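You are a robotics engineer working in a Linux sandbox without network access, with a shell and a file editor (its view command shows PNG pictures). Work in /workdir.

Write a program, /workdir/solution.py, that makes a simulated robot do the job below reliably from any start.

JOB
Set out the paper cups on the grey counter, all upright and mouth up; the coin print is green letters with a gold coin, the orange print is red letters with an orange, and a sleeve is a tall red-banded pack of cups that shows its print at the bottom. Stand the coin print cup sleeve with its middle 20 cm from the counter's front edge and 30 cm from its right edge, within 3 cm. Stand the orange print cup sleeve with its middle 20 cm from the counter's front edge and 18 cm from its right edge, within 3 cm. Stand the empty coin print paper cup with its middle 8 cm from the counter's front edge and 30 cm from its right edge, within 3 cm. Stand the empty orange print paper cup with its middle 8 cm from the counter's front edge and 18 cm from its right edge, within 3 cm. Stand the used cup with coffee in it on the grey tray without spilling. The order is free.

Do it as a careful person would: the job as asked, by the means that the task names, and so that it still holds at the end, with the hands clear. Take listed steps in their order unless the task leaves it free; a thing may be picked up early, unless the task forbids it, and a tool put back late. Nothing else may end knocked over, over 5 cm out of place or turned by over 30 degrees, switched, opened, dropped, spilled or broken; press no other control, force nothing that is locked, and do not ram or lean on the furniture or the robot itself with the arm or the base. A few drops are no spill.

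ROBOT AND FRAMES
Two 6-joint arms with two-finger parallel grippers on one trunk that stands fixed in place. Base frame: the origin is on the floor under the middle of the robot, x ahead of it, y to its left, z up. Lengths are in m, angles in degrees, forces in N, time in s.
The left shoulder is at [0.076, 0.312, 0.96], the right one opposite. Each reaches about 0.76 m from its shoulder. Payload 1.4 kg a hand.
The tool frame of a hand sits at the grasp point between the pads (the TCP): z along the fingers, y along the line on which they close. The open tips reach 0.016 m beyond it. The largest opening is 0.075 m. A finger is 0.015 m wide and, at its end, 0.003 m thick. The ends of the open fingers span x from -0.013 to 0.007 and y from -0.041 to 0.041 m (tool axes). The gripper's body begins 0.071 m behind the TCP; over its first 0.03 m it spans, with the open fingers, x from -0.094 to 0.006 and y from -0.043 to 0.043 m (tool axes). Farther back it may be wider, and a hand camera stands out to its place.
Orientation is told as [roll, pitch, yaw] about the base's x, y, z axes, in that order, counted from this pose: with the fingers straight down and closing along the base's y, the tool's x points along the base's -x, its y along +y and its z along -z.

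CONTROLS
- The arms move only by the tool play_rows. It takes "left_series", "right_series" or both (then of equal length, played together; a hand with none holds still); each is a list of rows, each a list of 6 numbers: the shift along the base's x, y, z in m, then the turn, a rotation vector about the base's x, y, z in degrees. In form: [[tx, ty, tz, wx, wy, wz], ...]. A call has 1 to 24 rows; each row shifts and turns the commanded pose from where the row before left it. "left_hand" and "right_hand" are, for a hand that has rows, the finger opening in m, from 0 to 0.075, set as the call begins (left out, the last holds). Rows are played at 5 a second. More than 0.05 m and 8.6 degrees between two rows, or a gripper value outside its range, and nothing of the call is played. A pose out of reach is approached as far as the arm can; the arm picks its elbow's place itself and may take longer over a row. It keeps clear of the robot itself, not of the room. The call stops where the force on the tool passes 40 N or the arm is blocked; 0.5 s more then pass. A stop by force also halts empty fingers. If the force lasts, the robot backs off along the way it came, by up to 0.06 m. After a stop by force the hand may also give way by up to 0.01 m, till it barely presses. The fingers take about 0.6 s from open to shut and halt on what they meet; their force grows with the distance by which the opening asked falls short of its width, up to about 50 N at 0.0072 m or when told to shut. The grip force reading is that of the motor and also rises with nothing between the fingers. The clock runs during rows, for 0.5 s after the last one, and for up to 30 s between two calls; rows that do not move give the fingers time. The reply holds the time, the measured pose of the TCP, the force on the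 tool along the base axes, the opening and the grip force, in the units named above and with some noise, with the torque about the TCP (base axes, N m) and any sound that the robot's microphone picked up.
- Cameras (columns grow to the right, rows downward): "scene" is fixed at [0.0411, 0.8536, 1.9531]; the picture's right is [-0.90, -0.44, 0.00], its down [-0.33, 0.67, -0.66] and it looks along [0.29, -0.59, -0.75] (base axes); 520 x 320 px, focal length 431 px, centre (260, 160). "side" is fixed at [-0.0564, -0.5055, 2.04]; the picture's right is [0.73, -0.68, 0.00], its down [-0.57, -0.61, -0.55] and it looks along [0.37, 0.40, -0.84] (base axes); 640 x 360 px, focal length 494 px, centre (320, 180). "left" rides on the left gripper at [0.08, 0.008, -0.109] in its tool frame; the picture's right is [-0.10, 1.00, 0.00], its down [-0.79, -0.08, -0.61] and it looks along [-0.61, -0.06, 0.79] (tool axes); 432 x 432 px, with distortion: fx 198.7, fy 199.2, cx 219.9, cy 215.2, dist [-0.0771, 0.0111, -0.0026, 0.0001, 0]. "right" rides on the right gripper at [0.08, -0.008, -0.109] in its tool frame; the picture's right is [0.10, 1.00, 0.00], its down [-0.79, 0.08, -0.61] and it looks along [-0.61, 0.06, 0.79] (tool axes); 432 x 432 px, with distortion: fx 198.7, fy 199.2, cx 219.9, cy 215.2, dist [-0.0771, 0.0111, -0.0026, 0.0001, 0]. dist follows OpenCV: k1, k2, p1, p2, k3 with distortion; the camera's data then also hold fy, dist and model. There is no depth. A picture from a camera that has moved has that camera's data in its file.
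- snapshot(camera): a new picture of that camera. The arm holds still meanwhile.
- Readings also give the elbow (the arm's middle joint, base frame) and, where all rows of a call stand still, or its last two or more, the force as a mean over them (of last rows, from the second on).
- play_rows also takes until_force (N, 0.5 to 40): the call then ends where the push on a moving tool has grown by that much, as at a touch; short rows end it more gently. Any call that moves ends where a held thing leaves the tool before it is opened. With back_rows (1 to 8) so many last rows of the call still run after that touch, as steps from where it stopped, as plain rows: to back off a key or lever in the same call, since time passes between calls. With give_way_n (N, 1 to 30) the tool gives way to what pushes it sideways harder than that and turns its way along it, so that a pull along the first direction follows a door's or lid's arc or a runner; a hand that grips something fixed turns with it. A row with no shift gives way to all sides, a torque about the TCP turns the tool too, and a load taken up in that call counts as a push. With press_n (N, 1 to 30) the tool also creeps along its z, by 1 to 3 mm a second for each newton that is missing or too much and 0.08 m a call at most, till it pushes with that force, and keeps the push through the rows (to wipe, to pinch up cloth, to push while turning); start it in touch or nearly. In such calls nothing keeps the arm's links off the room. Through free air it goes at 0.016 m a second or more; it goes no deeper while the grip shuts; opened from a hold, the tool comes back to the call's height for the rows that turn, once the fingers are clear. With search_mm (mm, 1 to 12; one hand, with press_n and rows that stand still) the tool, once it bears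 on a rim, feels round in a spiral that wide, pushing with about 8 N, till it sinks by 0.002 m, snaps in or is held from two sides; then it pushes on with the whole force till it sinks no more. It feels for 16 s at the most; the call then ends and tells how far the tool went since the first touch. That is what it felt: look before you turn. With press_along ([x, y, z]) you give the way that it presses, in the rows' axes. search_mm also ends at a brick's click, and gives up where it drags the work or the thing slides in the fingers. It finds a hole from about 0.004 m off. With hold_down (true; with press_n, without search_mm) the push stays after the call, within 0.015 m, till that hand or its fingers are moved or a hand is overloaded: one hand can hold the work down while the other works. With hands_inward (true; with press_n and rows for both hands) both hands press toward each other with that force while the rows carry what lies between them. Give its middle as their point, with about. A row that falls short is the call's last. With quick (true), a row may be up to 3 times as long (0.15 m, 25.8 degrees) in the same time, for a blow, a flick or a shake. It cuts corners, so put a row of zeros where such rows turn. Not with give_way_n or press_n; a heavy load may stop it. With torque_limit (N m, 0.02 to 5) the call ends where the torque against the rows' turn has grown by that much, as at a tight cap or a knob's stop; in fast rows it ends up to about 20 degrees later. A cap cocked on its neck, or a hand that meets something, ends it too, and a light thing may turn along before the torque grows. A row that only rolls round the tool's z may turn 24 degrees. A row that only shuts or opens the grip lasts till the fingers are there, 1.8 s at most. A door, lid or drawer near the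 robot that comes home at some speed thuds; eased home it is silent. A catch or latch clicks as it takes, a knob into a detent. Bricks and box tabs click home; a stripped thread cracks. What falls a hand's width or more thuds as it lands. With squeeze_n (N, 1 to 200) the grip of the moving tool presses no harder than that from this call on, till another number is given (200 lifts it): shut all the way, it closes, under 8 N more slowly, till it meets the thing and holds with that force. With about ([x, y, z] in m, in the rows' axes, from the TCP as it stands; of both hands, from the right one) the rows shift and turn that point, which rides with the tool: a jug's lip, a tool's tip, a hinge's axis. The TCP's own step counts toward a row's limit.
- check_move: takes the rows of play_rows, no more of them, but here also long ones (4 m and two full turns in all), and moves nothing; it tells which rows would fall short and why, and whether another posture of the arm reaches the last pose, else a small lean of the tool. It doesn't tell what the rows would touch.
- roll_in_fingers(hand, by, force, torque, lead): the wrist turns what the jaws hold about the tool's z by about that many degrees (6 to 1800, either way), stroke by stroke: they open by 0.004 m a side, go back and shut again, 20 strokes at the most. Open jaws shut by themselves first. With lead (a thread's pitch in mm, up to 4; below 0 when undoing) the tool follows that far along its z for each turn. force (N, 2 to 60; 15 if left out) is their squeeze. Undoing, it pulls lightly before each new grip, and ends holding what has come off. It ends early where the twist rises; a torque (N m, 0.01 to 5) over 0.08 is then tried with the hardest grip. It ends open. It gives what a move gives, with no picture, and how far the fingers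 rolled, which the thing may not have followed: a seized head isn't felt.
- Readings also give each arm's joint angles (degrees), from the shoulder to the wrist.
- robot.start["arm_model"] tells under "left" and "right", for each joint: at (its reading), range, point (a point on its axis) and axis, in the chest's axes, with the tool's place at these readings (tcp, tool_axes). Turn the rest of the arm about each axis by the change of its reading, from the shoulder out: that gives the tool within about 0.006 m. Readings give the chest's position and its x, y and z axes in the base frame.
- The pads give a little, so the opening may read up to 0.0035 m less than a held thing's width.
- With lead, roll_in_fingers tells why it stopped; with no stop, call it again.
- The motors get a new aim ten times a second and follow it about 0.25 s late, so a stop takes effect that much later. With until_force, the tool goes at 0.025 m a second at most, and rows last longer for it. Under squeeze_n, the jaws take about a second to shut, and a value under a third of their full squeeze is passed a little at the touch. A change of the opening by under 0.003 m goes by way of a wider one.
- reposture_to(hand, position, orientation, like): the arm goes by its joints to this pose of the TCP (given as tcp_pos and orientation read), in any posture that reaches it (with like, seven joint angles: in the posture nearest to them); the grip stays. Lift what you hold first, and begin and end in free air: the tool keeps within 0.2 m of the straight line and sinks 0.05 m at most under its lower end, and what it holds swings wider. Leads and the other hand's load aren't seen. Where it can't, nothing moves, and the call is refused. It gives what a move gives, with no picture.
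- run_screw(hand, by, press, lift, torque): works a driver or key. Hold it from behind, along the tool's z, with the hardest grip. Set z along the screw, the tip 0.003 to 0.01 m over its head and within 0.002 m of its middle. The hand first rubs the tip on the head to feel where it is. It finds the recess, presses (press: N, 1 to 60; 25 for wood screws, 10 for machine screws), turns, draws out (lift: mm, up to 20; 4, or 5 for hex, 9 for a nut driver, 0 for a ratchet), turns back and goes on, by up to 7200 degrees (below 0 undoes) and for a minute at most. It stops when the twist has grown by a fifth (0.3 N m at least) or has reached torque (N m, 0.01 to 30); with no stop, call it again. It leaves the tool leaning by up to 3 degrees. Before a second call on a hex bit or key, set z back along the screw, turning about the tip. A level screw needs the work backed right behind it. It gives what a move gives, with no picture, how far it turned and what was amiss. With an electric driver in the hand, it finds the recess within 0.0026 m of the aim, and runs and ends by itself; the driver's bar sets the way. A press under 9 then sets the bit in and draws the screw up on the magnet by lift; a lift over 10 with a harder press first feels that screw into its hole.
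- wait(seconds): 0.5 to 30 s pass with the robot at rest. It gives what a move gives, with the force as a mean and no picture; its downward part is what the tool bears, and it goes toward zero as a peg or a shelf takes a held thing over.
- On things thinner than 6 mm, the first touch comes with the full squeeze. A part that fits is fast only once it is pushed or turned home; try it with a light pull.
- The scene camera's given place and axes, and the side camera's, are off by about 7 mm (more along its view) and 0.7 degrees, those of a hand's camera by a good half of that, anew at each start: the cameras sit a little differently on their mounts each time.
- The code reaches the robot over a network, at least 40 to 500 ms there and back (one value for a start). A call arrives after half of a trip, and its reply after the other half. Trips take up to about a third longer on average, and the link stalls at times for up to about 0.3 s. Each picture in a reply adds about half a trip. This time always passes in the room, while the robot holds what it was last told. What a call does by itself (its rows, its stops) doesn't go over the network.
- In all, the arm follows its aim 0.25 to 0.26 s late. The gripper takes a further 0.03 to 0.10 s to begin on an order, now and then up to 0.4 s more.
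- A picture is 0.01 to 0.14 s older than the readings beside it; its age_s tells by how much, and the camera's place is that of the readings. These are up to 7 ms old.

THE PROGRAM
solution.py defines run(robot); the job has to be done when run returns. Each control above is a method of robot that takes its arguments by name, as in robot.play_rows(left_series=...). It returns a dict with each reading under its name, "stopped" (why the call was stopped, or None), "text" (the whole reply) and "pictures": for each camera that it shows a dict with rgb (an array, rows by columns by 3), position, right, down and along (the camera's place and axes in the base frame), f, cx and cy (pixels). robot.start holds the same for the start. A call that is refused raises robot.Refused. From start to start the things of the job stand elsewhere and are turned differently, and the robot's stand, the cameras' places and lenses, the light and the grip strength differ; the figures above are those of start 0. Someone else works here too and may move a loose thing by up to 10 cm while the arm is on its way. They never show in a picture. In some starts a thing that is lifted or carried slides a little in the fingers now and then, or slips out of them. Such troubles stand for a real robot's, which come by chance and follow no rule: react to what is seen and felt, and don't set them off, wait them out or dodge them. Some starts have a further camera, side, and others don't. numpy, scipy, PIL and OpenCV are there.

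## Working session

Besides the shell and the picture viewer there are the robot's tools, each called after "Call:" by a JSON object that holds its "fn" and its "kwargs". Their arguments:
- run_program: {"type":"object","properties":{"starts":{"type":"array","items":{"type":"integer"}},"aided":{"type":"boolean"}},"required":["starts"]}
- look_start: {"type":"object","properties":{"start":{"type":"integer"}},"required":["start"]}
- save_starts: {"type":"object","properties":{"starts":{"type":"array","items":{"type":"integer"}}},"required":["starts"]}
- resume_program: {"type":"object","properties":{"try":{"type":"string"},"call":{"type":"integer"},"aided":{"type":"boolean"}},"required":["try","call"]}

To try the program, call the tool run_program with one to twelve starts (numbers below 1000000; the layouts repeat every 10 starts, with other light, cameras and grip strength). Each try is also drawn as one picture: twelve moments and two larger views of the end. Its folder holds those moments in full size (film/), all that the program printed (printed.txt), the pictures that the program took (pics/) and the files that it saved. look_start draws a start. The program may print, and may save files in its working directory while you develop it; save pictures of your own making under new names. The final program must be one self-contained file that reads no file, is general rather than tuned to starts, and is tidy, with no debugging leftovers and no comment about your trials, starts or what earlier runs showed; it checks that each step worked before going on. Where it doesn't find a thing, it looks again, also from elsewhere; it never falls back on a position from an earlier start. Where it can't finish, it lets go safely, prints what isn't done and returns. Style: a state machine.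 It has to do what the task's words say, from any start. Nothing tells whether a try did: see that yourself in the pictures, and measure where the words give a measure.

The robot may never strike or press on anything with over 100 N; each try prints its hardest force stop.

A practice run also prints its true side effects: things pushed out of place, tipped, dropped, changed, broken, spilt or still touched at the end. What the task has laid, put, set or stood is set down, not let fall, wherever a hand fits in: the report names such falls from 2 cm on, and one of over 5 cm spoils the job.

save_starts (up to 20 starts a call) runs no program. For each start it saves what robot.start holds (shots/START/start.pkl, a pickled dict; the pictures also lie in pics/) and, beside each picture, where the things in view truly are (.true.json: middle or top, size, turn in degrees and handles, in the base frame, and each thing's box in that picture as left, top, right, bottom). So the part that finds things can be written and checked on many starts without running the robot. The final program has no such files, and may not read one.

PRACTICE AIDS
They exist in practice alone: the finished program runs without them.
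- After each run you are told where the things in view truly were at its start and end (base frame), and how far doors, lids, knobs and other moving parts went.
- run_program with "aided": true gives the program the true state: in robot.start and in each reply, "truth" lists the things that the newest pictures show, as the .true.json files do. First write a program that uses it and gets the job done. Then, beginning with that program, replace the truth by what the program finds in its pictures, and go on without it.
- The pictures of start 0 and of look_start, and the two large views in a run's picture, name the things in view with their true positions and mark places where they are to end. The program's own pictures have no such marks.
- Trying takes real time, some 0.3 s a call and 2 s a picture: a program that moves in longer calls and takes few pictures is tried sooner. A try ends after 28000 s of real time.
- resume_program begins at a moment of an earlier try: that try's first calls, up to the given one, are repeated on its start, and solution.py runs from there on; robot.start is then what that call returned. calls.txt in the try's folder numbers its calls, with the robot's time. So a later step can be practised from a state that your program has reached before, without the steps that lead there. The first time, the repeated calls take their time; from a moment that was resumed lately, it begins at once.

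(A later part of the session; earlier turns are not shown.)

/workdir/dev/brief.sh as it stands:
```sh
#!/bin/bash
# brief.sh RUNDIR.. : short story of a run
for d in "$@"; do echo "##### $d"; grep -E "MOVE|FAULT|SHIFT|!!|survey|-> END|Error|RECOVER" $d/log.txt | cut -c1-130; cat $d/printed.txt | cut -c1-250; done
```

Call:
{"fn": "run_program", "kwargs": {"starts": [42,45,48,50,51,53], "aided": true}}

```text
start 42: the program ran to its end; ended at 498 s after 376 calls; force stops 0; side effects: none; picture: runs/021_start42/film.png
truly, at the start (base frame, m): orange print paper cup middle [0.569, -0.037, 0.939], turned -158.0 degrees; tray top [0.631, 0.211, 0.904], turned -6.0 degrees; orange print paper cup middle [0.673, -0.208, 0.939], turned 176.0 degrees; service counter top [0.48, 0.34, 0.9], turned -90.0 degrees; coin print paper cup middle [0.465, -0.02, 0.939], turned -90.0 degrees; coin print cup sleeve middle [0.697, -0.074, 1.002], turned 39.0 degrees; orange print cup sleeve middle [0.647, -0.319, 1.005], turned -105.0 degrees; microfibre cloth middle [0.51, 0.569, 0.903], its own corners [[0.345, 0.739, 0.903], [0.343, 0.415, 0.904], [0.666, 0.407, 0.903], [0.668, 0.729, 0.905]], 100% lying open; sorting tray middle [0.631, 0.211, 0.911], turned -6.0 degrees; left stock cupboard door middle [0.394, 0.264, 0.51], turned to 0.0 degrees (shut 0.0, open 108.0); right stock cupboard door middle [0.394, -0.184, 0.51], turned to 0.0 degrees (shut 0.0, open 108.0)
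truly, at the end (base frame, m): orange print paper cup middle [0.539, 0.175, 0.943], turned 179.0 degrees; tray top [0.631, 0.211, 0.904], turned -6.0 degrees; orange print paper cup middle [0.428, -0.25, 0.939], turned 177.0 degrees; service counter top [0.48, 0.34, 0.9], turned -90.0 degrees; coin print paper cup middle [0.432, -0.129, 0.939], turned -82.0 degrees; coin print cup sleeve middle [0.552, -0.125, 1.002], turned 119.0 degrees; orange print cup sleeve middle [0.555, -0.245, 1.005], turned -65.0 degrees; microfibre cloth middle [0.51, 0.569, 0.903], its own corners [[0.345, 0.739, 0.903], [0.343, 0.415, 0.904], [0.666, 0.407, 0.903], [0.668, 0.729, 0.905]], 100% lying open
truly, parts that move: left stock cupboard door turns from 0 (shut) to 108 (open) degrees: 0 at the start, 0 to 0 on the way, 0 at the end; right stock cupboard door turns from 0 (shut) to 108 (open) degrees: 0 at the start, 0 to 0 on the way, 0 at the end; light switch rocker turns from -7 (shut) to 7 (open) degrees: 7 at the start, 7 to 7 on the way, 7 at the end
All five things stand in their places.

start 45: the program ran to its end; ended at 508 s after 331 calls; force stops 0; side effects: none; picture: runs/021_start45/film.png
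truly, at the start (base frame, m): 
truly, at the end (base frame, m): orange print paper cup middle [0.563, 0.171, 0.943], turned -82.0 degrees; tray top [0.656, 0.21, 0.904], turned 0.0 degrees; orange print paper cup middle [0.377, -0.246, 0.939], turned 169.0 degrees; service counter top [0.43, 0.34, 0.9], turned -90.0 degrees; coin print paper cup middle [0.382, -0.128, 0.939], turned -151.0 degrees; coin print cup sleeve middle [0.504, -0.122, 1.002], turned 67.0 degrees; orange print cup sleeve middle [0.5, -0.244, 1.005], turned 45.0 degrees; microfibre cloth middle [0.46, 0.569, 0.903], its own corners [[0.295, 0.739, 0.903], [0.293, 0.415, 0.904], [0.616, 0.407, 0.903], [0.618, 0.729, 0.905]], 100% lying open
truly, parts that move: right stock cupboard door turns from 0 (shut) to 108 (open) degrees: 0 at the start, 0 to 0 on the way, 0 at the end; light switch rocker turns from -7 (shut) to 7 (open) degrees: 7 at the start, 7 to 7 on the way, 7 at the end
All five things stand in their places.

start 48: the program ran to its end; ended at 532 s after 302 calls; force stops 0; side effects: sleeve tipped; sleeve on the floor; sleeve was dropped, not set down; coin print cup sleeve was let fall 113 cm into its place; picture: runs/021_start48/film.png
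truly, at the start (base frame, m): orange print paper cup middle [0.551, -0.011, 0.939], turned 81.0 degrees; tray top [0.523, 0.257, 0.904], turned 3.0 degrees; orange print paper cup middle [0.635, -0.159, 0.939], turned 59.0 degrees; service counter top [0.48, 0.39, 0.9], turned -90.0 degrees; coin print paper cup middle [0.448, -0.01, 0.939], turned 101.0 degrees; coin print cup sleeve middle [0.675, -0.031, 1.002], turned 48.0 degrees; orange print cup sleeve middle [0.607, -0.303, 1.005], turned -96.0 degrees; microfibre cloth middle [0.51, 0.619, 0.903], its own corners [[0.345, 0.789, 0.903], [0.343, 0.465, 0.904], [0.666, 0.457, 0.903], [0.668, 0.779, 0.905]], 100% lying open; sorting tray middle [0.523, 0.257, 0.911], turned 3.0 degrees; right stock cupboard door middle [0.394, -0.134, 0.51], turned to 0.0 degrees (shut 0.0, open 108.0); ink pad middle [0.76, -0.301, 0.908], turned -90.0 degrees
truly, at the end (base frame, m): orange print paper cup middle [0.525, 0.214, 0.943], turned 81.0 degrees; tray top [0.523, 0.257, 0.904], turned 3.0 degrees; orange print paper cup middle [0.432, -0.198, 0.939], turned 118.0 degrees; service counter top [0.48, 0.39, 0.9], turned -90.0 degrees; coin print paper cup middle [0.41, -0.116, 0.939], turned 102.0 degrees; coin print cup sleeve middle [0.19, 0.413, 0.036], turned -128.0 degrees; orange print cup sleeve middle [0.607, -0.303, 1.005], turned -96.0 degrees; sorting tray middle [0.523, 0.257, 0.911], turned 3.0 degrees
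truly, parts that move: right stock cupboard door turns from 0 (shut) to 108 (open) degrees: 0 at the start, 0 to 0 on the way, 0 at the end; light switch rocker turns from -7 (shut) to 7 (open) degrees: 7 at the start, 7 to 7 on the way, 7 at the end
Not done: I could not make out two upright sleeves and three upright cups.

start 50: the program ran to its end; ended at 499 s after 353 calls; force stops 0; side effects: none; picture: runs/021_start50/film.png
truly, at the start (base frame, m): orange print paper cup middle [0.53, 0.036, 0.939], turned -141.0 degrees; tray top [0.544, 0.326, 0.904], turned 177.0 degrees; orange print paper cup middle [0.63, -0.131, 0.939], turned 176.0 degrees; service counter top [0.48, 0.44, 0.9], turned -90.0 degrees; coin print paper cup middle [0.394, 0.054, 0.939], turned 0.0 degrees; coin print cup sleeve middle [0.658, -0.005, 1.002], turned -82.0 degrees; orange print cup sleeve middle [0.597, -0.25, 1.005], turned -107.0 degrees; sorting tray middle [0.544, 0.326, 0.911], turned 177.0 degrees; microfibre cloth middle [0.51, 0.669, 0.903], its own corners [[0.345, 0.839, 0.903], [0.343, 0.515, 0.904], [0.666, 0.507, 0.903], [0.668, 0.829, 0.905]], 100% lying open; right stock cupboard door middle [0.394, -0.084, 0.51], turned to 0.0 degrees (shut 0.0, open 108.0); ink pad middle [0.76, -0.254, 0.908], turned -90.0 degrees
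truly, at the end (base frame, m): orange print paper cup middle [0.541, 0.276, 0.943], turned -117.0 degrees; tray top [0.544, 0.326, 0.904], turned 177.0 degrees; orange print paper cup middle [0.43, -0.149, 0.939], turned 168.0 degrees; service counter top [0.48, 0.44, 0.9], turned -90.0 degrees; coin print paper cup middle [0.431, -0.031, 0.939], turned 1.0 degrees; coin print cup sleeve middle [0.552, -0.03, 1.002], turned -44.0 degrees; orange print cup sleeve middle [0.55, -0.148, 1.005], turned -84.0 degrees; sorting tray middle [0.544, 0.326, 0.911], turned 177.0 degrees
truly, parts that move: right stock cupboard door turns from 0 (shut) to 108 (open) degrees: 0 at the start, 0 to 0 on the way, 0 at the end; light switch rocker turns from -7 (shut) to 7 (open) degrees: 7 at the start, 7 to 7 on the way, 7 at the end
All five things stand in their places.

start 51: the program ran to its end; ended at 409 s after 223 calls; force stops 0; side effects: sleeve tipped; picture: runs/021_start51/film.png
truly, at the start (base frame, m): orange print paper cup middle [0.512, 0.03, 0.939], turned -90.0 degrees; tray top [0.689, 0.255, 0.904], turned -4.0 degrees; orange print paper cup middle [0.583, -0.111, 0.939], turned -131.0 degrees; service counter top [0.48, 0.39, 0.9], turned -90.0 degrees; coin print paper cup middle [0.397, 0.037, 0.939], turned 163.0 degrees; coin print cup sleeve middle [0.631, 0.013, 1.002], turned -154.0 degrees; orange print cup sleeve middle [0.579, -0.27, 1.005], turned -43.0 degrees; microfibre cloth middle [0.51, 0.619, 0.903], its own corners [[0.345, 0.789, 0.903], [0.343, 0.465, 0.904], [0.666, 0.457, 0.903], [0.668, 0.779, 0.905]], 100% lying open; left stock cupboard door middle [0.394, 0.314, 0.51], turned to 0.0 degrees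 (shut 0.0, open 108.0); sorting tray middle [0.689, 0.255, 0.911], turned -4.0 degrees; ink pad middle [0.732, -0.27, 0.908], turned -90.0 degrees; right stock cupboard door middle [0.394, -0.134, 0.51], turned to 0.0 degrees (shut 0.0, open 108.0)
truly, at the end (base frame, m): orange print paper cup middle [0.493, -0.033, 0.939], turned -115.0 degrees; tray top [0.689, 0.255, 0.904], turned -4.0 degrees; service counter top [0.48, 0.39, 0.9], turned -90.0 degrees; coin print paper cup middle [0.397, 0.037, 0.939], turned 163.0 degrees; coin print cup sleeve middle [0.631, 0.013, 1.002], turned -154.0 degrees; orange print cup sleeve middle [0.533, -0.238, 0.936], turned 80.0 degrees
truly, parts that move: left stock cupboard door turns from 0 (shut) to 108 (open) degrees: 0 at the start, 0 to 0 on the way, 0 at the end; right stock cupboard door turns from 0 (shut) to 108 (open) degrees: 0 at the start, 0 to 0 on the way, 0 at the end; light switch rocker turns from -7 (shut) to 7 (open) degrees: 7 at the start, 7 to 7 on the way, 7 at the end
Not done: I could not make out two upright sleeves and three upright cups.

start 53: the program ran to its end; ended at 500 s after 305 calls; force stops 0; side effects: none; picture: runs/021_start53/film.png
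truly, at the start (base frame, m): orange print paper cup middle [0.561, 0.013, 0.939], turned -156.0 degrees; tray top [0.677, 0.27, 0.904], turned -176.0 degrees; orange print paper cup middle [0.673, -0.105, 0.939], turned 96.0 degrees; service counter top [0.48, 0.39, 0.9], turned -90.0 degrees; coin print paper cup middle [0.448, 0.008, 0.939], turned 82.0 degrees; coin print cup sleeve middle [0.699, -0.01, 1.002], turned -90.0 degrees; orange print cup sleeve middle [0.647, -0.248, 1.005], turned -105.0 degrees; sorting tray middle [0.677, 0.27, 0.911], turned -176.0 degrees; microfibre cloth middle [0.51, 0.619, 0.903], its own corners [[0.345, 0.789, 0.903], [0.343, 0.465, 0.904], [0.666, 0.457, 0.903], [0.668, 0.779, 0.905]], 100% lying open; left stock cupboard door middle [0.394, 0.314, 0.51], turned to 0.0 degrees (shut 0.0, open 108.0); right stock cupboard door middle [0.394, -0.134, 0.51], turned to 0.0 degrees (shut 0.0, open 108.0)
truly, at the end (base frame, m): orange print paper cup middle [0.583, 0.216, 0.943], turned 164.0 degrees; tray top [0.677, 0.27, 0.904], turned -176.0 degrees; orange print paper cup middle [0.433, -0.198, 0.939], turned 119.0 degrees; service counter top [0.48, 0.39, 0.9], turned -90.0 degrees; coin print paper cup middle [0.43, -0.082, 0.939], turned 84.0 degrees; coin print cup sleeve middle [0.55, -0.074, 1.002], turned -57.0 degrees; orange print cup sleeve middle [0.547, -0.199, 1.005], turned -90.0 degrees
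truly, parts that move: left stock cupboard door turns from 0 (shut) to 108 (open) degrees: 0 at the start, 0 to 0 on the way, 0 at the end; right stock cupboard door turns from 0 (shut) to 108 (open) degrees: 0 at the start, 0 to 0 on the way, 0 at the end; light switch rocker turns from -7 (shut) to 7 (open) degrees: 7 at the start, 7 to 7 on the way, 7 at the end
All five things stand in their places.
```

```bash
cd /workdir; cat dev/p1_kin.py dev/p2_view.py
```

```text
# ---------------------------------------------------------------- arm geometry

UPPER_ARM, FOREARM, FOREARM_BEND, WRIST_LINK = 0.264, 0.2522, np.radians(13.76), 0.074
SHOULDER_OFFSET, WRIST_MOTOR = 0.02, 0.055
WRIST_TO_TCP = np.array([0.044, 0.0, 0.1663])
JOINT_LIMITS = np.radians([[-140, 140], [-85, 115], [26, 172], [-85, 85], [-85, 85], [-115, 115]])
LEVEL_TOOL = np.array([[0.0, 0.0, 1.0], [0.0, 1.0, 0.0], [-1.0, 0.0, 0.0]])
DOWN_TOOL = np.diag([-1.0, 1.0, -1.0])
FINGER_BALLS = np.array([   # x, y, z and radius in the tool frame, with the fingers open
    [0.001, 0.039, 0.011, 0.006], [0.001, 0.041, -0.012, 0.007], [0.0, 0.046, -0.035, 0.008], [-0.002, 0.05, -0.057, 0.011],
    [-0.022, 0.041, -0.008, 0.006], [-0.048, 0.045, -0.035, 0.008], [-0.083, 0.05, -0.057, 0.012], [-0.044, 0.05, -0.057, 0.012],
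    [-0.076, 0.026, -0.088, 0.02], [-0.012, 0.026, -0.088, 0.02]])
HAND_BALLS = np.vstack([FINGER_BALLS, FINGER_BALLS * (1, -1, 1, 1),
                        [[-0.044, 0, -0.115, 0.04], [0.03, 0, -0.12, 0.014], [0.056, 0, -0.12, 0.012], [0.082, 0, -0.122, 0.02]]])
LINK_SHARES = np.linspace(0, 1, 6)[:, None]


def about(axis, angle):
    """Rotation matrices about base axis 0, 1 or 2, for any array of angles."""
    i, j = (axis + 1) % 3, (axis + 2) % 3
    m = np.zeros(np.shape(angle) + (3, 3))
    m[..., axis, axis] = 1
    m[..., i, i] = m[..., j, j] = np.cos(angle)
    m[..., j, i] = np.sin(angle)
    m[..., i, j] = -m[..., j, i]
    return m


def pointing(heading, dip):
    """Tool axes with the fingers aimed at this heading, this far below level, closing sideways."""
    return about(2, heading) @ about(1, dip) @ LEVEL_TOOL


def arm_points(shoulder, q):
    """Shoulder, elbow, forearm's end and wrist centre of an arm at joint angles q."""
    upper = q[..., 1]
    fore = upper + q[..., 2] - FOREARM_BEND
    link = upper + q[..., 2] + q[..., 3]
    angles = np.stack([np.full_like(upper, np.pi / 2), upper, fore, link], -1)
    lengths = np.array([SHOULDER_OFFSET, UPPER_ARM, FOREARM, WRIST_LINK])
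    out, up = np.cumsum(lengths * np.sin(angles), -1), np.cumsum(lengths * np.cos(angles), -1)
    return shoulder + np.stack([out * np.cos(q[..., :1]), out * np.sin(q[..., :1]), up], -1)


def forward(shoulder, q):
    """TCP and tool axes at joint angles q."""
    dip = q[..., 1] + q[..., 2] + q[..., 3] - np.pi / 2
    axes = about(2, q[..., 0]) @ about(1, dip) @ about(2, q[..., 4]) @ LEVEL_TOOL @ about(2, q[..., 5])
    return arm_points(shoulder, q)[..., 3, :] + axes @ WRIST_TO_TCP, axes


def inverse(shoulder, tcp, axes):
    """Joint angles for a tool pose; a pose too far away gives a stretched arm."""
    wrist = tcp - axes @ WRIST_TO_TCP - shoulder
    swing = np.arctan2(wrist[..., 1], wrist[..., 0])
    local = about(2, -swing) @ axes
    dip = np.arctan2(-local[..., 2, 2], local[..., 0, 2])
    across = np.sin(dip)[..., None] * local[..., 0, :] + np.cos(dip)[..., None] * local[..., 2, :]
    out = np.hypot(wrist[..., 0], wrist[..., 1]) - SHOULDER_OFFSET - WRIST_LINK * np.cos(dip)
    up = wrist[..., 2] + WRIST_LINK * np.sin(dip)
    bend = np.arccos(np.clip((out ** 2 + up ** 2 - UPPER_ARM ** 2 - FOREARM ** 2) / (2 * UPPER_ARM * FOREARM), -1, 1))
    lean = np.arctan2(out, up) - np.arctan2(FOREARM * np.sin(bend), UPPER_ARM + FOREARM * np.cos(bend))
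    elbow = bend + FOREARM_BEND
    return np.stack([swing, lean, elbow, dip - lean - elbow + np.pi / 2, np.arcsin(np.clip(local[..., 1, 2], -1, 1)),
                     np.arctan2(across[..., 1], -across[..., 0])], -1)


def joint_room(q):
    """Angle left to the nearest joint limit; below zero where the pose is out of reach."""
    return np.minimum(q - JOINT_LIMITS[:, 0], JOINT_LIMITS[:, 1] - q).min(-1)


def robot_balls(shoulder, q):
    """Centres and radii of balls that stand for an arm and its hand; the upper arm's come first."""
    points, (tcp, axes) = arm_points(shoulder, q), forward(shoulder, q)
    origin, elbow, end, wrist = (points[..., k, None, :] for k in range(4))
    swung, fore = about(2, q[..., 0]), q[..., 1] + q[..., 2]
    fore_top, wrist_top = (-(swung @ about(1, angle))[..., None, :, 0] for angle in (fore, fore + q[..., 3]))
    corner = elbow + FOREARM * np.sin(FOREARM_BEND) * fore_top
    hand = tcp[..., None, :] + np.einsum("...ij,nj->...ni", axes, HAND_BALLS[:, :3])
    arm = [origin + LINK_SHARES * (elbow - origin), corner + LINK_SHARES * (end - corner), wrist, wrist + WRIST_MOTOR * wrist_top]
    return np.concatenate([*arm, hand], -2), np.concatenate([[0.045] * 14, HAND_BALLS[:, 3]])


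def read_pose(reply, side):
    axes = Rotation.from_euler("xyz", reply[side + "_orientation"], degrees=True).as_matrix() @ DOWN_TOOL
    return np.array(reply[side + "_tcp_pos"], float), axes


# ---------------------------------------------------------------- things and their outlines

FOOT_RADIUS, TAPER, RIM_RADIUS, RIM_BEAD = 0.0256, 0.112, 0.0365, 0.0015
CUP_HEIGHT, SLEEVE_HEIGHT = 0.079, 0.206
BAND_RADIUS, BAND_SPAN = 0.0372, (0.585, 0.835)   # the span is in shares of the sleeve's height
ANY_EDGE, DARK_INSIDE, BRIGHT_INSIDE, RED_INSIDE = range(4)
FINGER_EDGES = (   # start, end, number of points and outward direction, in the tool frame
    ((0.006, 0.0378, 0.016), (-0.003, 0.0380, 0.016), 4, (0, -1, 0)),
    ((-0.008, 0.0377, 0.013), (-0.034, 0.0389, -0.0155), 12, (0, -1, 0)),
    ((0.007, 0.0397, 0.013), (0.007, 0.0432, -0.007), 12, (0, 1, 0)),
)
FINGER_CORNERS = np.array([   # in the tool frame, with y counted from the finger's inner face
    [0.007, 0, 0.016], [-0.005, 0, 0.016], [0.007, 0.003, 0.016], [0.007, 0.022, -0.05], [0.007, 0.023, -0.07],
    [0.007, 0.005, -0.085], [-0.094, 0.004, -0.057]])
BODY_CORNERS = [np.array(list(itertools.product(*spans))) for spans in (
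    ((-0.06, 0.007), (-0.045, 0.045), (-0.085, -0.066)), ((-0.06, -0.01), (-0.027, 0.027), (-0.125, -0.085)))]


def wall_radius(height):
    return FOOT_RADIUS + TAPER * height


def level_direction(angle):
    return np.stack([np.cos(angle), np.sin(angle), np.zeros_like(angle)], -1)


def stretch(start, end, count, outward, sort=ANY_EDGE):
    """A straight piece of outline: points, tangents, outward directions and the sort of edge."""
    return (np.linspace(start, end, count), np.tile(unit(np.subtract(end, start)), (count, 1)),
            np.tile(outward, (count, 1)), np.full(count, sort))


def join(pieces):
    return [np.concatenate(part) for part in zip(*pieces)]


def outline(eye, foot, height):
    """What an eye sees of the outline of an upright cup or sleeve, and of a sleeve's band."""
    to_eye = eye - foot
    distance, facing = max(np.hypot(*to_eye[:2]), 0.045), np.arctan2(to_eye[1], to_eye[0])
    pieces = []

    def flanks(low, high, radius, taper, count, sort=ANY_EDGE):
        half = np.arccos(np.clip((radius + taper * to_eye[2]) / distance, -1, 1))
        for out in level_direction(facing + np.array([-half, half])):
            ends = [foot + z * UP + (radius + taper * z) * out for z in (low, high)]
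            pieces.append(stretch(*ends, count, out, sort))
        return half

    def arc(z, radius, angles, outward, sort=ANY_EDGE):
        out = level_direction(facing + angles)
        pieces.append((foot + z * UP + radius * out, np.cross(UP, out), np.tile(outward, (len(out), 1)),
                       np.full(len(out), sort)))

    half = flanks(0.006, 0.068, FOOT_RADIUS, TAPER, 14)
    arc(0, FOOT_RADIUS, np.linspace(-0.85, 0.85, 14) * half, -UP)
    half = np.arccos(RIM_RADIUS / distance)
    if height > 2 * CUP_HEIGHT:
        low, high = np.multiply(BAND_SPAN, height)
        flanks(CUP_HEIGHT + 0.006, low - 0.004, RIM_RADIUS - 0.0003, 0, 7)
        flanks(low + 0.003, high - 0.003, BAND_RADIUS, 0, 10, RED_INSIDE)
        flanks(high + 0.004, height - 0.004, RIM_RADIUS - 0.0003, 0, 5)
        arc(low, BAND_RADIUS, np.linspace(-0.8, 0.8, 8) * half, -UP, RED_INSIDE)
        arc(high, BAND_RADIUS, np.linspace(-0.8, 0.8, 8) * half, UP, RED_INSIDE)
    span = np.linspace(-1, 1, 20)
    out = level_direction(facing + (np.pi + span * 1.1 * (np.pi - half) if to_eye[2] > height else span * half))
    bead = foot + (height - RIM_BEAD) * UP + (RIM_RADIUS - RIM_BEAD) * out
    outward = unit(np.cross(np.cross(UP, out), bead - eye))
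    outward *= np.sign((outward * (bead - foot - (height - 0.01) * UP)).sum(-1, keepdims=True))
    pieces.append((bead + RIM_BEAD * outward, np.cross(UP, out), outward, np.full(len(out), ANY_EDGE)))
    return join(pieces)


def finger_outline():
    """Edges of the open fingers near their tips, in the tool frame."""
    pieces = []
    for sign in (-1, 1):
        mirror = np.array([1, sign, 1])
        for start, end, count, outward in FINGER_EDGES:
            pieces.append(stretch(start * mirror, end * mirror, count, outward * mirror, DARK_INSIDE))
    return join(pieces)


def crosses(eye, points, foot, height, radius):
    """Whether the line of sight to each point runs through an upright cylinder: (anywhere, before the point)."""
    ray, to_axis = points - eye, foot[:2] - eye[:2]
    length = (ray[..., :2] ** 2).sum(-1) + 1e-9
    nearest = ray[..., :2] @ to_axis / length
    inside = radius ** 2 - to_axis @ to_axis + nearest ** 2 * length
    half = np.sqrt(np.maximum(inside, 0) / length)
    enter, leave = (eye[2] - foot[2] + (nearest + s * half) * ray[..., 2] for s in (-1, 1))
    hit = (inside > 0) & (nearest > 0) & (np.minimum(enter, leave) < height + 0.002) & (np.maximum(enter, leave) > 0)
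    return hit, hit & (nearest < 1)


# ---------------------------------------------------------------- pictures

def read(image, uv):
    """Values of an image at pixel places of any shape."""
    flat = np.ascontiguousarray(uv, np.float32).reshape(-1, 2)
    padded = np.resize(flat, (-(-len(flat) // 512), 512, 2))
    values = cv2.remap(image, padded, None, cv2.INTER_LINEAR, borderMode=cv2.BORDER_REPLICATE)
    return values.reshape((-1,) + image.shape[2:])[:len(flat)].reshape(uv.shape[:-1] + image.shape[2:])


class View:
    """One picture with its lens, its pose and the colour maps that the searches read."""

    def __init__(self, name, picture):
        self.name = name
        self.rgb = cv2.GaussianBlur(np.asarray(picture["rgb"], np.float32), (0, 0), 0.7)
        self.size = np.array(self.rgb.shape[1::-1])
        self.focal = np.array([picture["f"], picture.get("fy", picture["f"])], float)
        self.centre = np.array([picture["cx"], picture["cy"]], float)
        self.dist = np.array(picture.get("dist", np.zeros(5)), float)
        axes = np.array([picture["right"], picture["down"], picture["along"]], float).T
        self.given = np.array(picture["position"], float), Rotation.from_matrix(axes).as_matrix()
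        self.eye, self.axes = self.given
        self.pivot = self.eye           # the point about which errors of the pose turn
        self.stray = np.zeros(6)        # shift and turn that belong to this picture alone
        self.joints = self.tool = None  # for a hand's camera: joint readings and true tool pose
        self.support = {}               # per outline: the share in sight and the trust in its edges
        self.blocked = np.zeros(self.rgb.shape[:2], np.float32)
        light = self.rgb.mean(2)
        channels = np.dstack([light, 0.7 * (self.rgb[..., 2] - self.rgb[..., 0]), 0.4 * (self.rgb[..., 0] - self.rgb[..., 1])])
        level = 8 * (cv2.GaussianBlur(light, (0, 0), 4)[..., None] + 8)
        self.slope = [cv2.Sobel(channels, -1, 1, 0) / level, cv2.Sobel(channels, -1, 0, 1) / level]

    def project(self, points):
        local = (points - self.eye) @ self.axes
        depth = np.maximum(local[..., 2], 0.01)
        x, y = np.clip(local[..., 0] / depth, -5, 5), np.clip(local[..., 1] / depth, -5, 5)
        k1, k2, p1, p2, k3 = self.dist
        r = x * x + y * y
        gain = 1 + r * (k1 + r * (k2 + r * k3))
        uv = np.stack([x * gain + 2 * p1 * x * y + p2 * (r + 2 * x * x),
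                       y * gain + p1 * (r + 2 * y * y) + 2 * p2 * x * y], -1)
        return np.where(local[..., 2:] > 0.01, uv * self.focal + self.centre, -1000.0)

    def shows(self, uv):
        """Whether these places lie in the picture and are not covered by the robot."""
        return np.all((uv >= 3) & (uv <= self.size - 4), -1) & (read(self.blocked, uv) < 0.5)

    def block(self, centres, radii):
        """Marks what these balls cover."""
        local = (centres - self.eye) @ self.axes
        for uv, (x, y, z), radius in zip(self.project(centres), local, radii):
            if z > 0.03 and np.hypot(x, y) < 2 * z:
                cv2.circle(self.blocked, tuple(uv.round().astype(int).tolist()), int(self.focal[0] * (radius + 0.025) / z), 1.0, -1)

    def block_own_hand(self, opening):
        """Marks what the hand that carries this camera covers."""
        tcp, axes = self.tool
        finger = FINGER_CORNERS + (0, opening / 2, 0)
        for corners in (finger, finger * (1, -1, 1), *BODY_CORNERS):
            hull = cv2.convexHull(self.project(tcp + corners @ axes.T).round().astype(np.int32))
            cv2.fillConvexPoly(self.blocked, hull, 1.0)
            cv2.polylines(self.blocked, [hull], True, 1.0, 6)

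    def read_colours(self, counter):
        """Maps of what each pixel looks like, judged against the counter's colour."""
        colour = (self.rgb + 3) / (counter + 3)
        red, green, blue = np.moveaxis(np.log(colour), -1, 0)
        self.light = colour.mean(2).astype(np.float32)
        cool = cv2.GaussianBlur(blue - red, (0, 0), 0.8)
        lit = ramp(colour.max(2), 0.3, 0.45).astype(np.float32)
        paper = ramp(cool, 0.02, 0.04) * ramp(cool, 0.35, 0.25)
        ink = ramp(np.maximum(red, green) - np.minimum(green, blue), 0.055, 0.1)
        cup = cv2.morphologyEx((np.maximum(paper, ink) * lit).astype(np.float32), cv2.MORPH_CLOSE, np.ones((3, 3)))
        self.cup = (2 * cup - 1) * lit
        self.band = (2 * ramp(red - green, 0.4, 0.7) - 1).astype(np.float32)
        self.grey = (ramp(np.abs(cool - 0.01), 0.08, 0.05) * lit).astype(np.float32)
        self.inks = np.dstack([ramp(green - red, 0.08, 0.2) * ramp(green - blue, 0.0, 0.1) * lit,
                               ramp(red - green, 0.12, 0.3) * lit]).astype(np.float32)

    def normals(self, points, tangents, outward):
        """Pixel places of outline points and the outward normals of the outline there."""
        uv = self.project(points)
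        normal = unit(self.project(points + 1e-4 * tangents) - uv)[..., ::-1] * (1, -1)
        side = ((self.project(points + 1e-4 * outward) - uv) * normal).sum(-1, keepdims=True)
        return uv, np.where(side < 0, -normal, normal)

    def edge_strength(self, uv, normal, sort):
        """Contrast across the normals at these places, and the part of it that a clean edge would have."""
        du, dv = (read(slope, uv) for slope in self.slope)
        across = du * normal[..., :1] + dv * normal[..., 1:]
        along = np.linalg.norm(du * normal[..., 1:] - dv * normal[..., :1], axis=-1)
        strength = np.choose(sort, [np.linalg.norm(across, axis=-1), across[..., 0], -across[..., 0], -across[..., 2]])
        clean = np.maximum(strength - along, 0) ** 2
        return strength, clean / (clean + 0.012 ** 2)

    def find_edges(self, uv, normal, sort, spread):
        """Offset along each normal to the edge within about `spread` pixels, and the trust in it."""
        reach = np.ceil(2.5 * spread) + 1
        steps = np.arange(-reach, reach + 0.1, 0.5)
        strength, clean = self.edge_strength(uv[:, None] + steps[:, None] * normal[:, None], normal[:, None], sort[:, None])
        before, here, after = strength[:, :-2], strength[:, 1:-1], strength[:, 2:]
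        peak = (here > before) & (here >= after)
        offset = steps[1:-1] + peak * 0.25 * (before - after) / np.minimum(before - 2 * here + after, -1e-9)
        weight = peak * clean[:, 1:-1] * np.exp(-0.5 * (offset / spread) ** 2)
        total = weight.sum(1)
        return (weight * offset).sum(1) / (total + 1e-9), total / (total + 0.15)

    def pull(self, points, normal):
        """Pixels by which each point's image moves along its normal per metre along x, y and z."""
        moved = self.project(points[:, None] + 1e-4 * np.eye(3)) - self.project(points)[:, None]
        return (moved * normal[:, None]).sum(-1) / 1e-4


def calibrate_mount(view, tool):
    """Shift of a hand's camera, in the tool frame, that puts the open fingers where the picture shows them."""
    tcp, axes = tool
    points, tangents, outward, sort = finger_outline()
    points, tangents, outward = tcp + points @ axes.T, tangents @ axes.T, outward @ axes.T
    _, normal = view.normals(points, tangents, outward)
    steps = np.arange(-0.012, 0.0121, 0.001)
    shifts = np.array(list(itertools.product(steps, steps, steps[::3]))) @ view.axes.T
    uv = view.project(points - shifts[:, None])
    light = np.log(view.rgb.mean(2) + 8)
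    contrast = np.tanh(3 * (read(light, uv + 2 * normal) - read(light, uv - 2 * normal))).mean(1)
    shift = shifts[np.argmax(contrast - 3 * np.linalg.norm(shifts, axis=1))]
    for spread in (2, 2, 1.5, 1, 1):
        offset, trust = view.find_edges(view.project(points - shift), normal, sort, spread)
        slope = -view.pull(points - shift, normal)
        weighed = slope.T * trust
        shift = shift + np.linalg.solve(weighed @ slope + np.eye(3) / 0.004 ** 2, weighed @ offset - shift / 0.004 ** 2)
    return axes.T @ shift
```

```bash
cd /workdir; dev/brief.sh runs/021_start48 runs/021_start51
```

```text
##### runs/021_start48
   survey None 7 ['0.77 0.75 0.80 0.81 0.82 0.85', '0.70 0.81 0.74 0.70', '0.72 0.72 0.76 0.68 0.69 0.80', '0.73 0.75 0.79 0.74 0.
   MOVE coin cup left dip 45 head [-15. -15.] to [ 0.435 -0.078] n 5 cost 2.7
   FAULT nudge coin cup [ 0.453 -0.01 ] -> [ 0.42 -0.04] target
   FAULT armed, blind looks 2
   SHIFT 0.05131276644266989
   MOVE coin cup right dip 45 head [-22.5 -22.5] to [ 0.436 -0.08 ] n 2 cost 0.4
   FAULT nudge coin cup [ 0.426 -0.047] -> [ 0.412 -0.118] target
   FAULT armed, blind looks 0
   SHIFT 0.07119691004531019
   MOVE used cup left dip 45 head [-22.5 -22.5] to [0.532 0.215] n 15 cost 6.2
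   MOVE orange cup right dip 45 head [15. 75.] to [ 0.436 -0.201] n 14 cost 12.1
   MOVE coin sleeve left dip 13 head [-15.  -37.5] to [ 0.556 -0.081] n 9 cost 32.9
   SHIFT inf
   !! call 224 heard thud stopped None
   SHIFT inf
   survey two upright sleeves and three upright cups 7 ['0.77 0.77 0.73 0.82 0.83', '0.84', '0.73 0.75 0.73 0.80', '0.72 0.85 0.79
   survey two upright sleeves and three upright cups 12 ['0.77 0.77 0.73 0.82 0.83', '0.84', '0.73 0.75 0.73 0.80', '0.72 0.86 0.7
   survey two upright sleeves and three upright cups 7 ['0.77 0.73 0.77 0.82 0.82', '0.83', '0.74 0.76 0.72 0.80', '0.73 0.80 0.84
   survey two upright sleeves and three upright cups 12 ['0.77 0.73 0.78 0.82 0.82', '0.83', '0.74 0.77 0.72 0.80', '0.73 0.81 0.8
   survey two upright sleeves and three upright cups 7 ['0.77 0.77 0.73 0.83 0.83', '0.84', '0.74 0.75 0.72 0.79', '0.70 0.84 0.80
   survey two upright sleeves and three upright cups 12 ['0.77 0.77 0.73 0.83 0.83', '0.84', '0.74 0.75 0.72 0.79', '0.70 0.84 0.8
== -> END t=513.1 call 302 real 977
Not done: I could not make out two upright sleeves and three upright cups.
##### runs/021_start51
   survey None 7 ['0.70 0.73 0.75 0.78 0.78 0.85', '0.72 0.75 0.78 0.73 0.67 0.44', '0.73 0.75 0.85 0.79 0.71 0.87', '0.80 0.71 0.
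   MOVE orange cup right dip 45 head [22.5 22.5] to [ 0.429 -0.198] n 11 cost 3.9
   FAULT nudge used cup [0.51  0.031] -> [ 0.488 -0.029] other
   FAULT armed, blind looks 0
   SHIFT 0.066760766921898
   MOVE orange cup right dip 60 head [37.5 30. ] to [ 0.429 -0.197] n 11 cost 11.9
   MOVE orange sleeve right dip 20 head [60. 75.] to [ 0.549 -0.197] n 5 cost 9.1
   FAULT nudge orange sleeve [ 0.577 -0.268] -> [ 0.646 -0.275] target
   SHIFT inf
   !! call 140 heard thud stopped None
   FAULT armed, blind looks 1
   SHIFT inf
   SHIFT inf
   survey two upright sleeves and three upright cups 7 ['0.70 0.72 0.75 0.86', '0.72 0.81 0.82 0.32', '0.68 0.83 0.77 0.87', '0.77
   survey two upright sleeves and three upright cups 12 ['0.71 0.72 0.74 0.86', '0.72 0.81 0.79 0.33', '0.67 0.85 0.76 0.87', '0.7
   survey two upright sleeves and three upright cups 7 ['0.71 0.74 0.75 0.86', '0.72 0.79 0.80 0.32', '0.70 0.84 0.79 0.87', '0.79
   survey two upright sleeves and three upright cups 12 ['0.70 0.73 0.74 0.86', '0.72 0.79 0.80 0.32', '0.68 0.83 0.80 0.87', '0.7
   survey two upright sleeves and three upright cups 7 ['0.70 0.74 0.75 0.86', '0.73 0.80 0.83 0.32', '0.69 0.85 0.77 0.87', '0.78
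   survey two upright sleeves and three upright cups 12 ['0.71 0.73 0.75 0.86', '0.72 0.80 0.83 0.33', '0.68 0.84 0.77 0.87', '0.7
== -> END t=391.9 call 223 real 836
Not done: I could not make out two upright sleeves and three upright cups.
```

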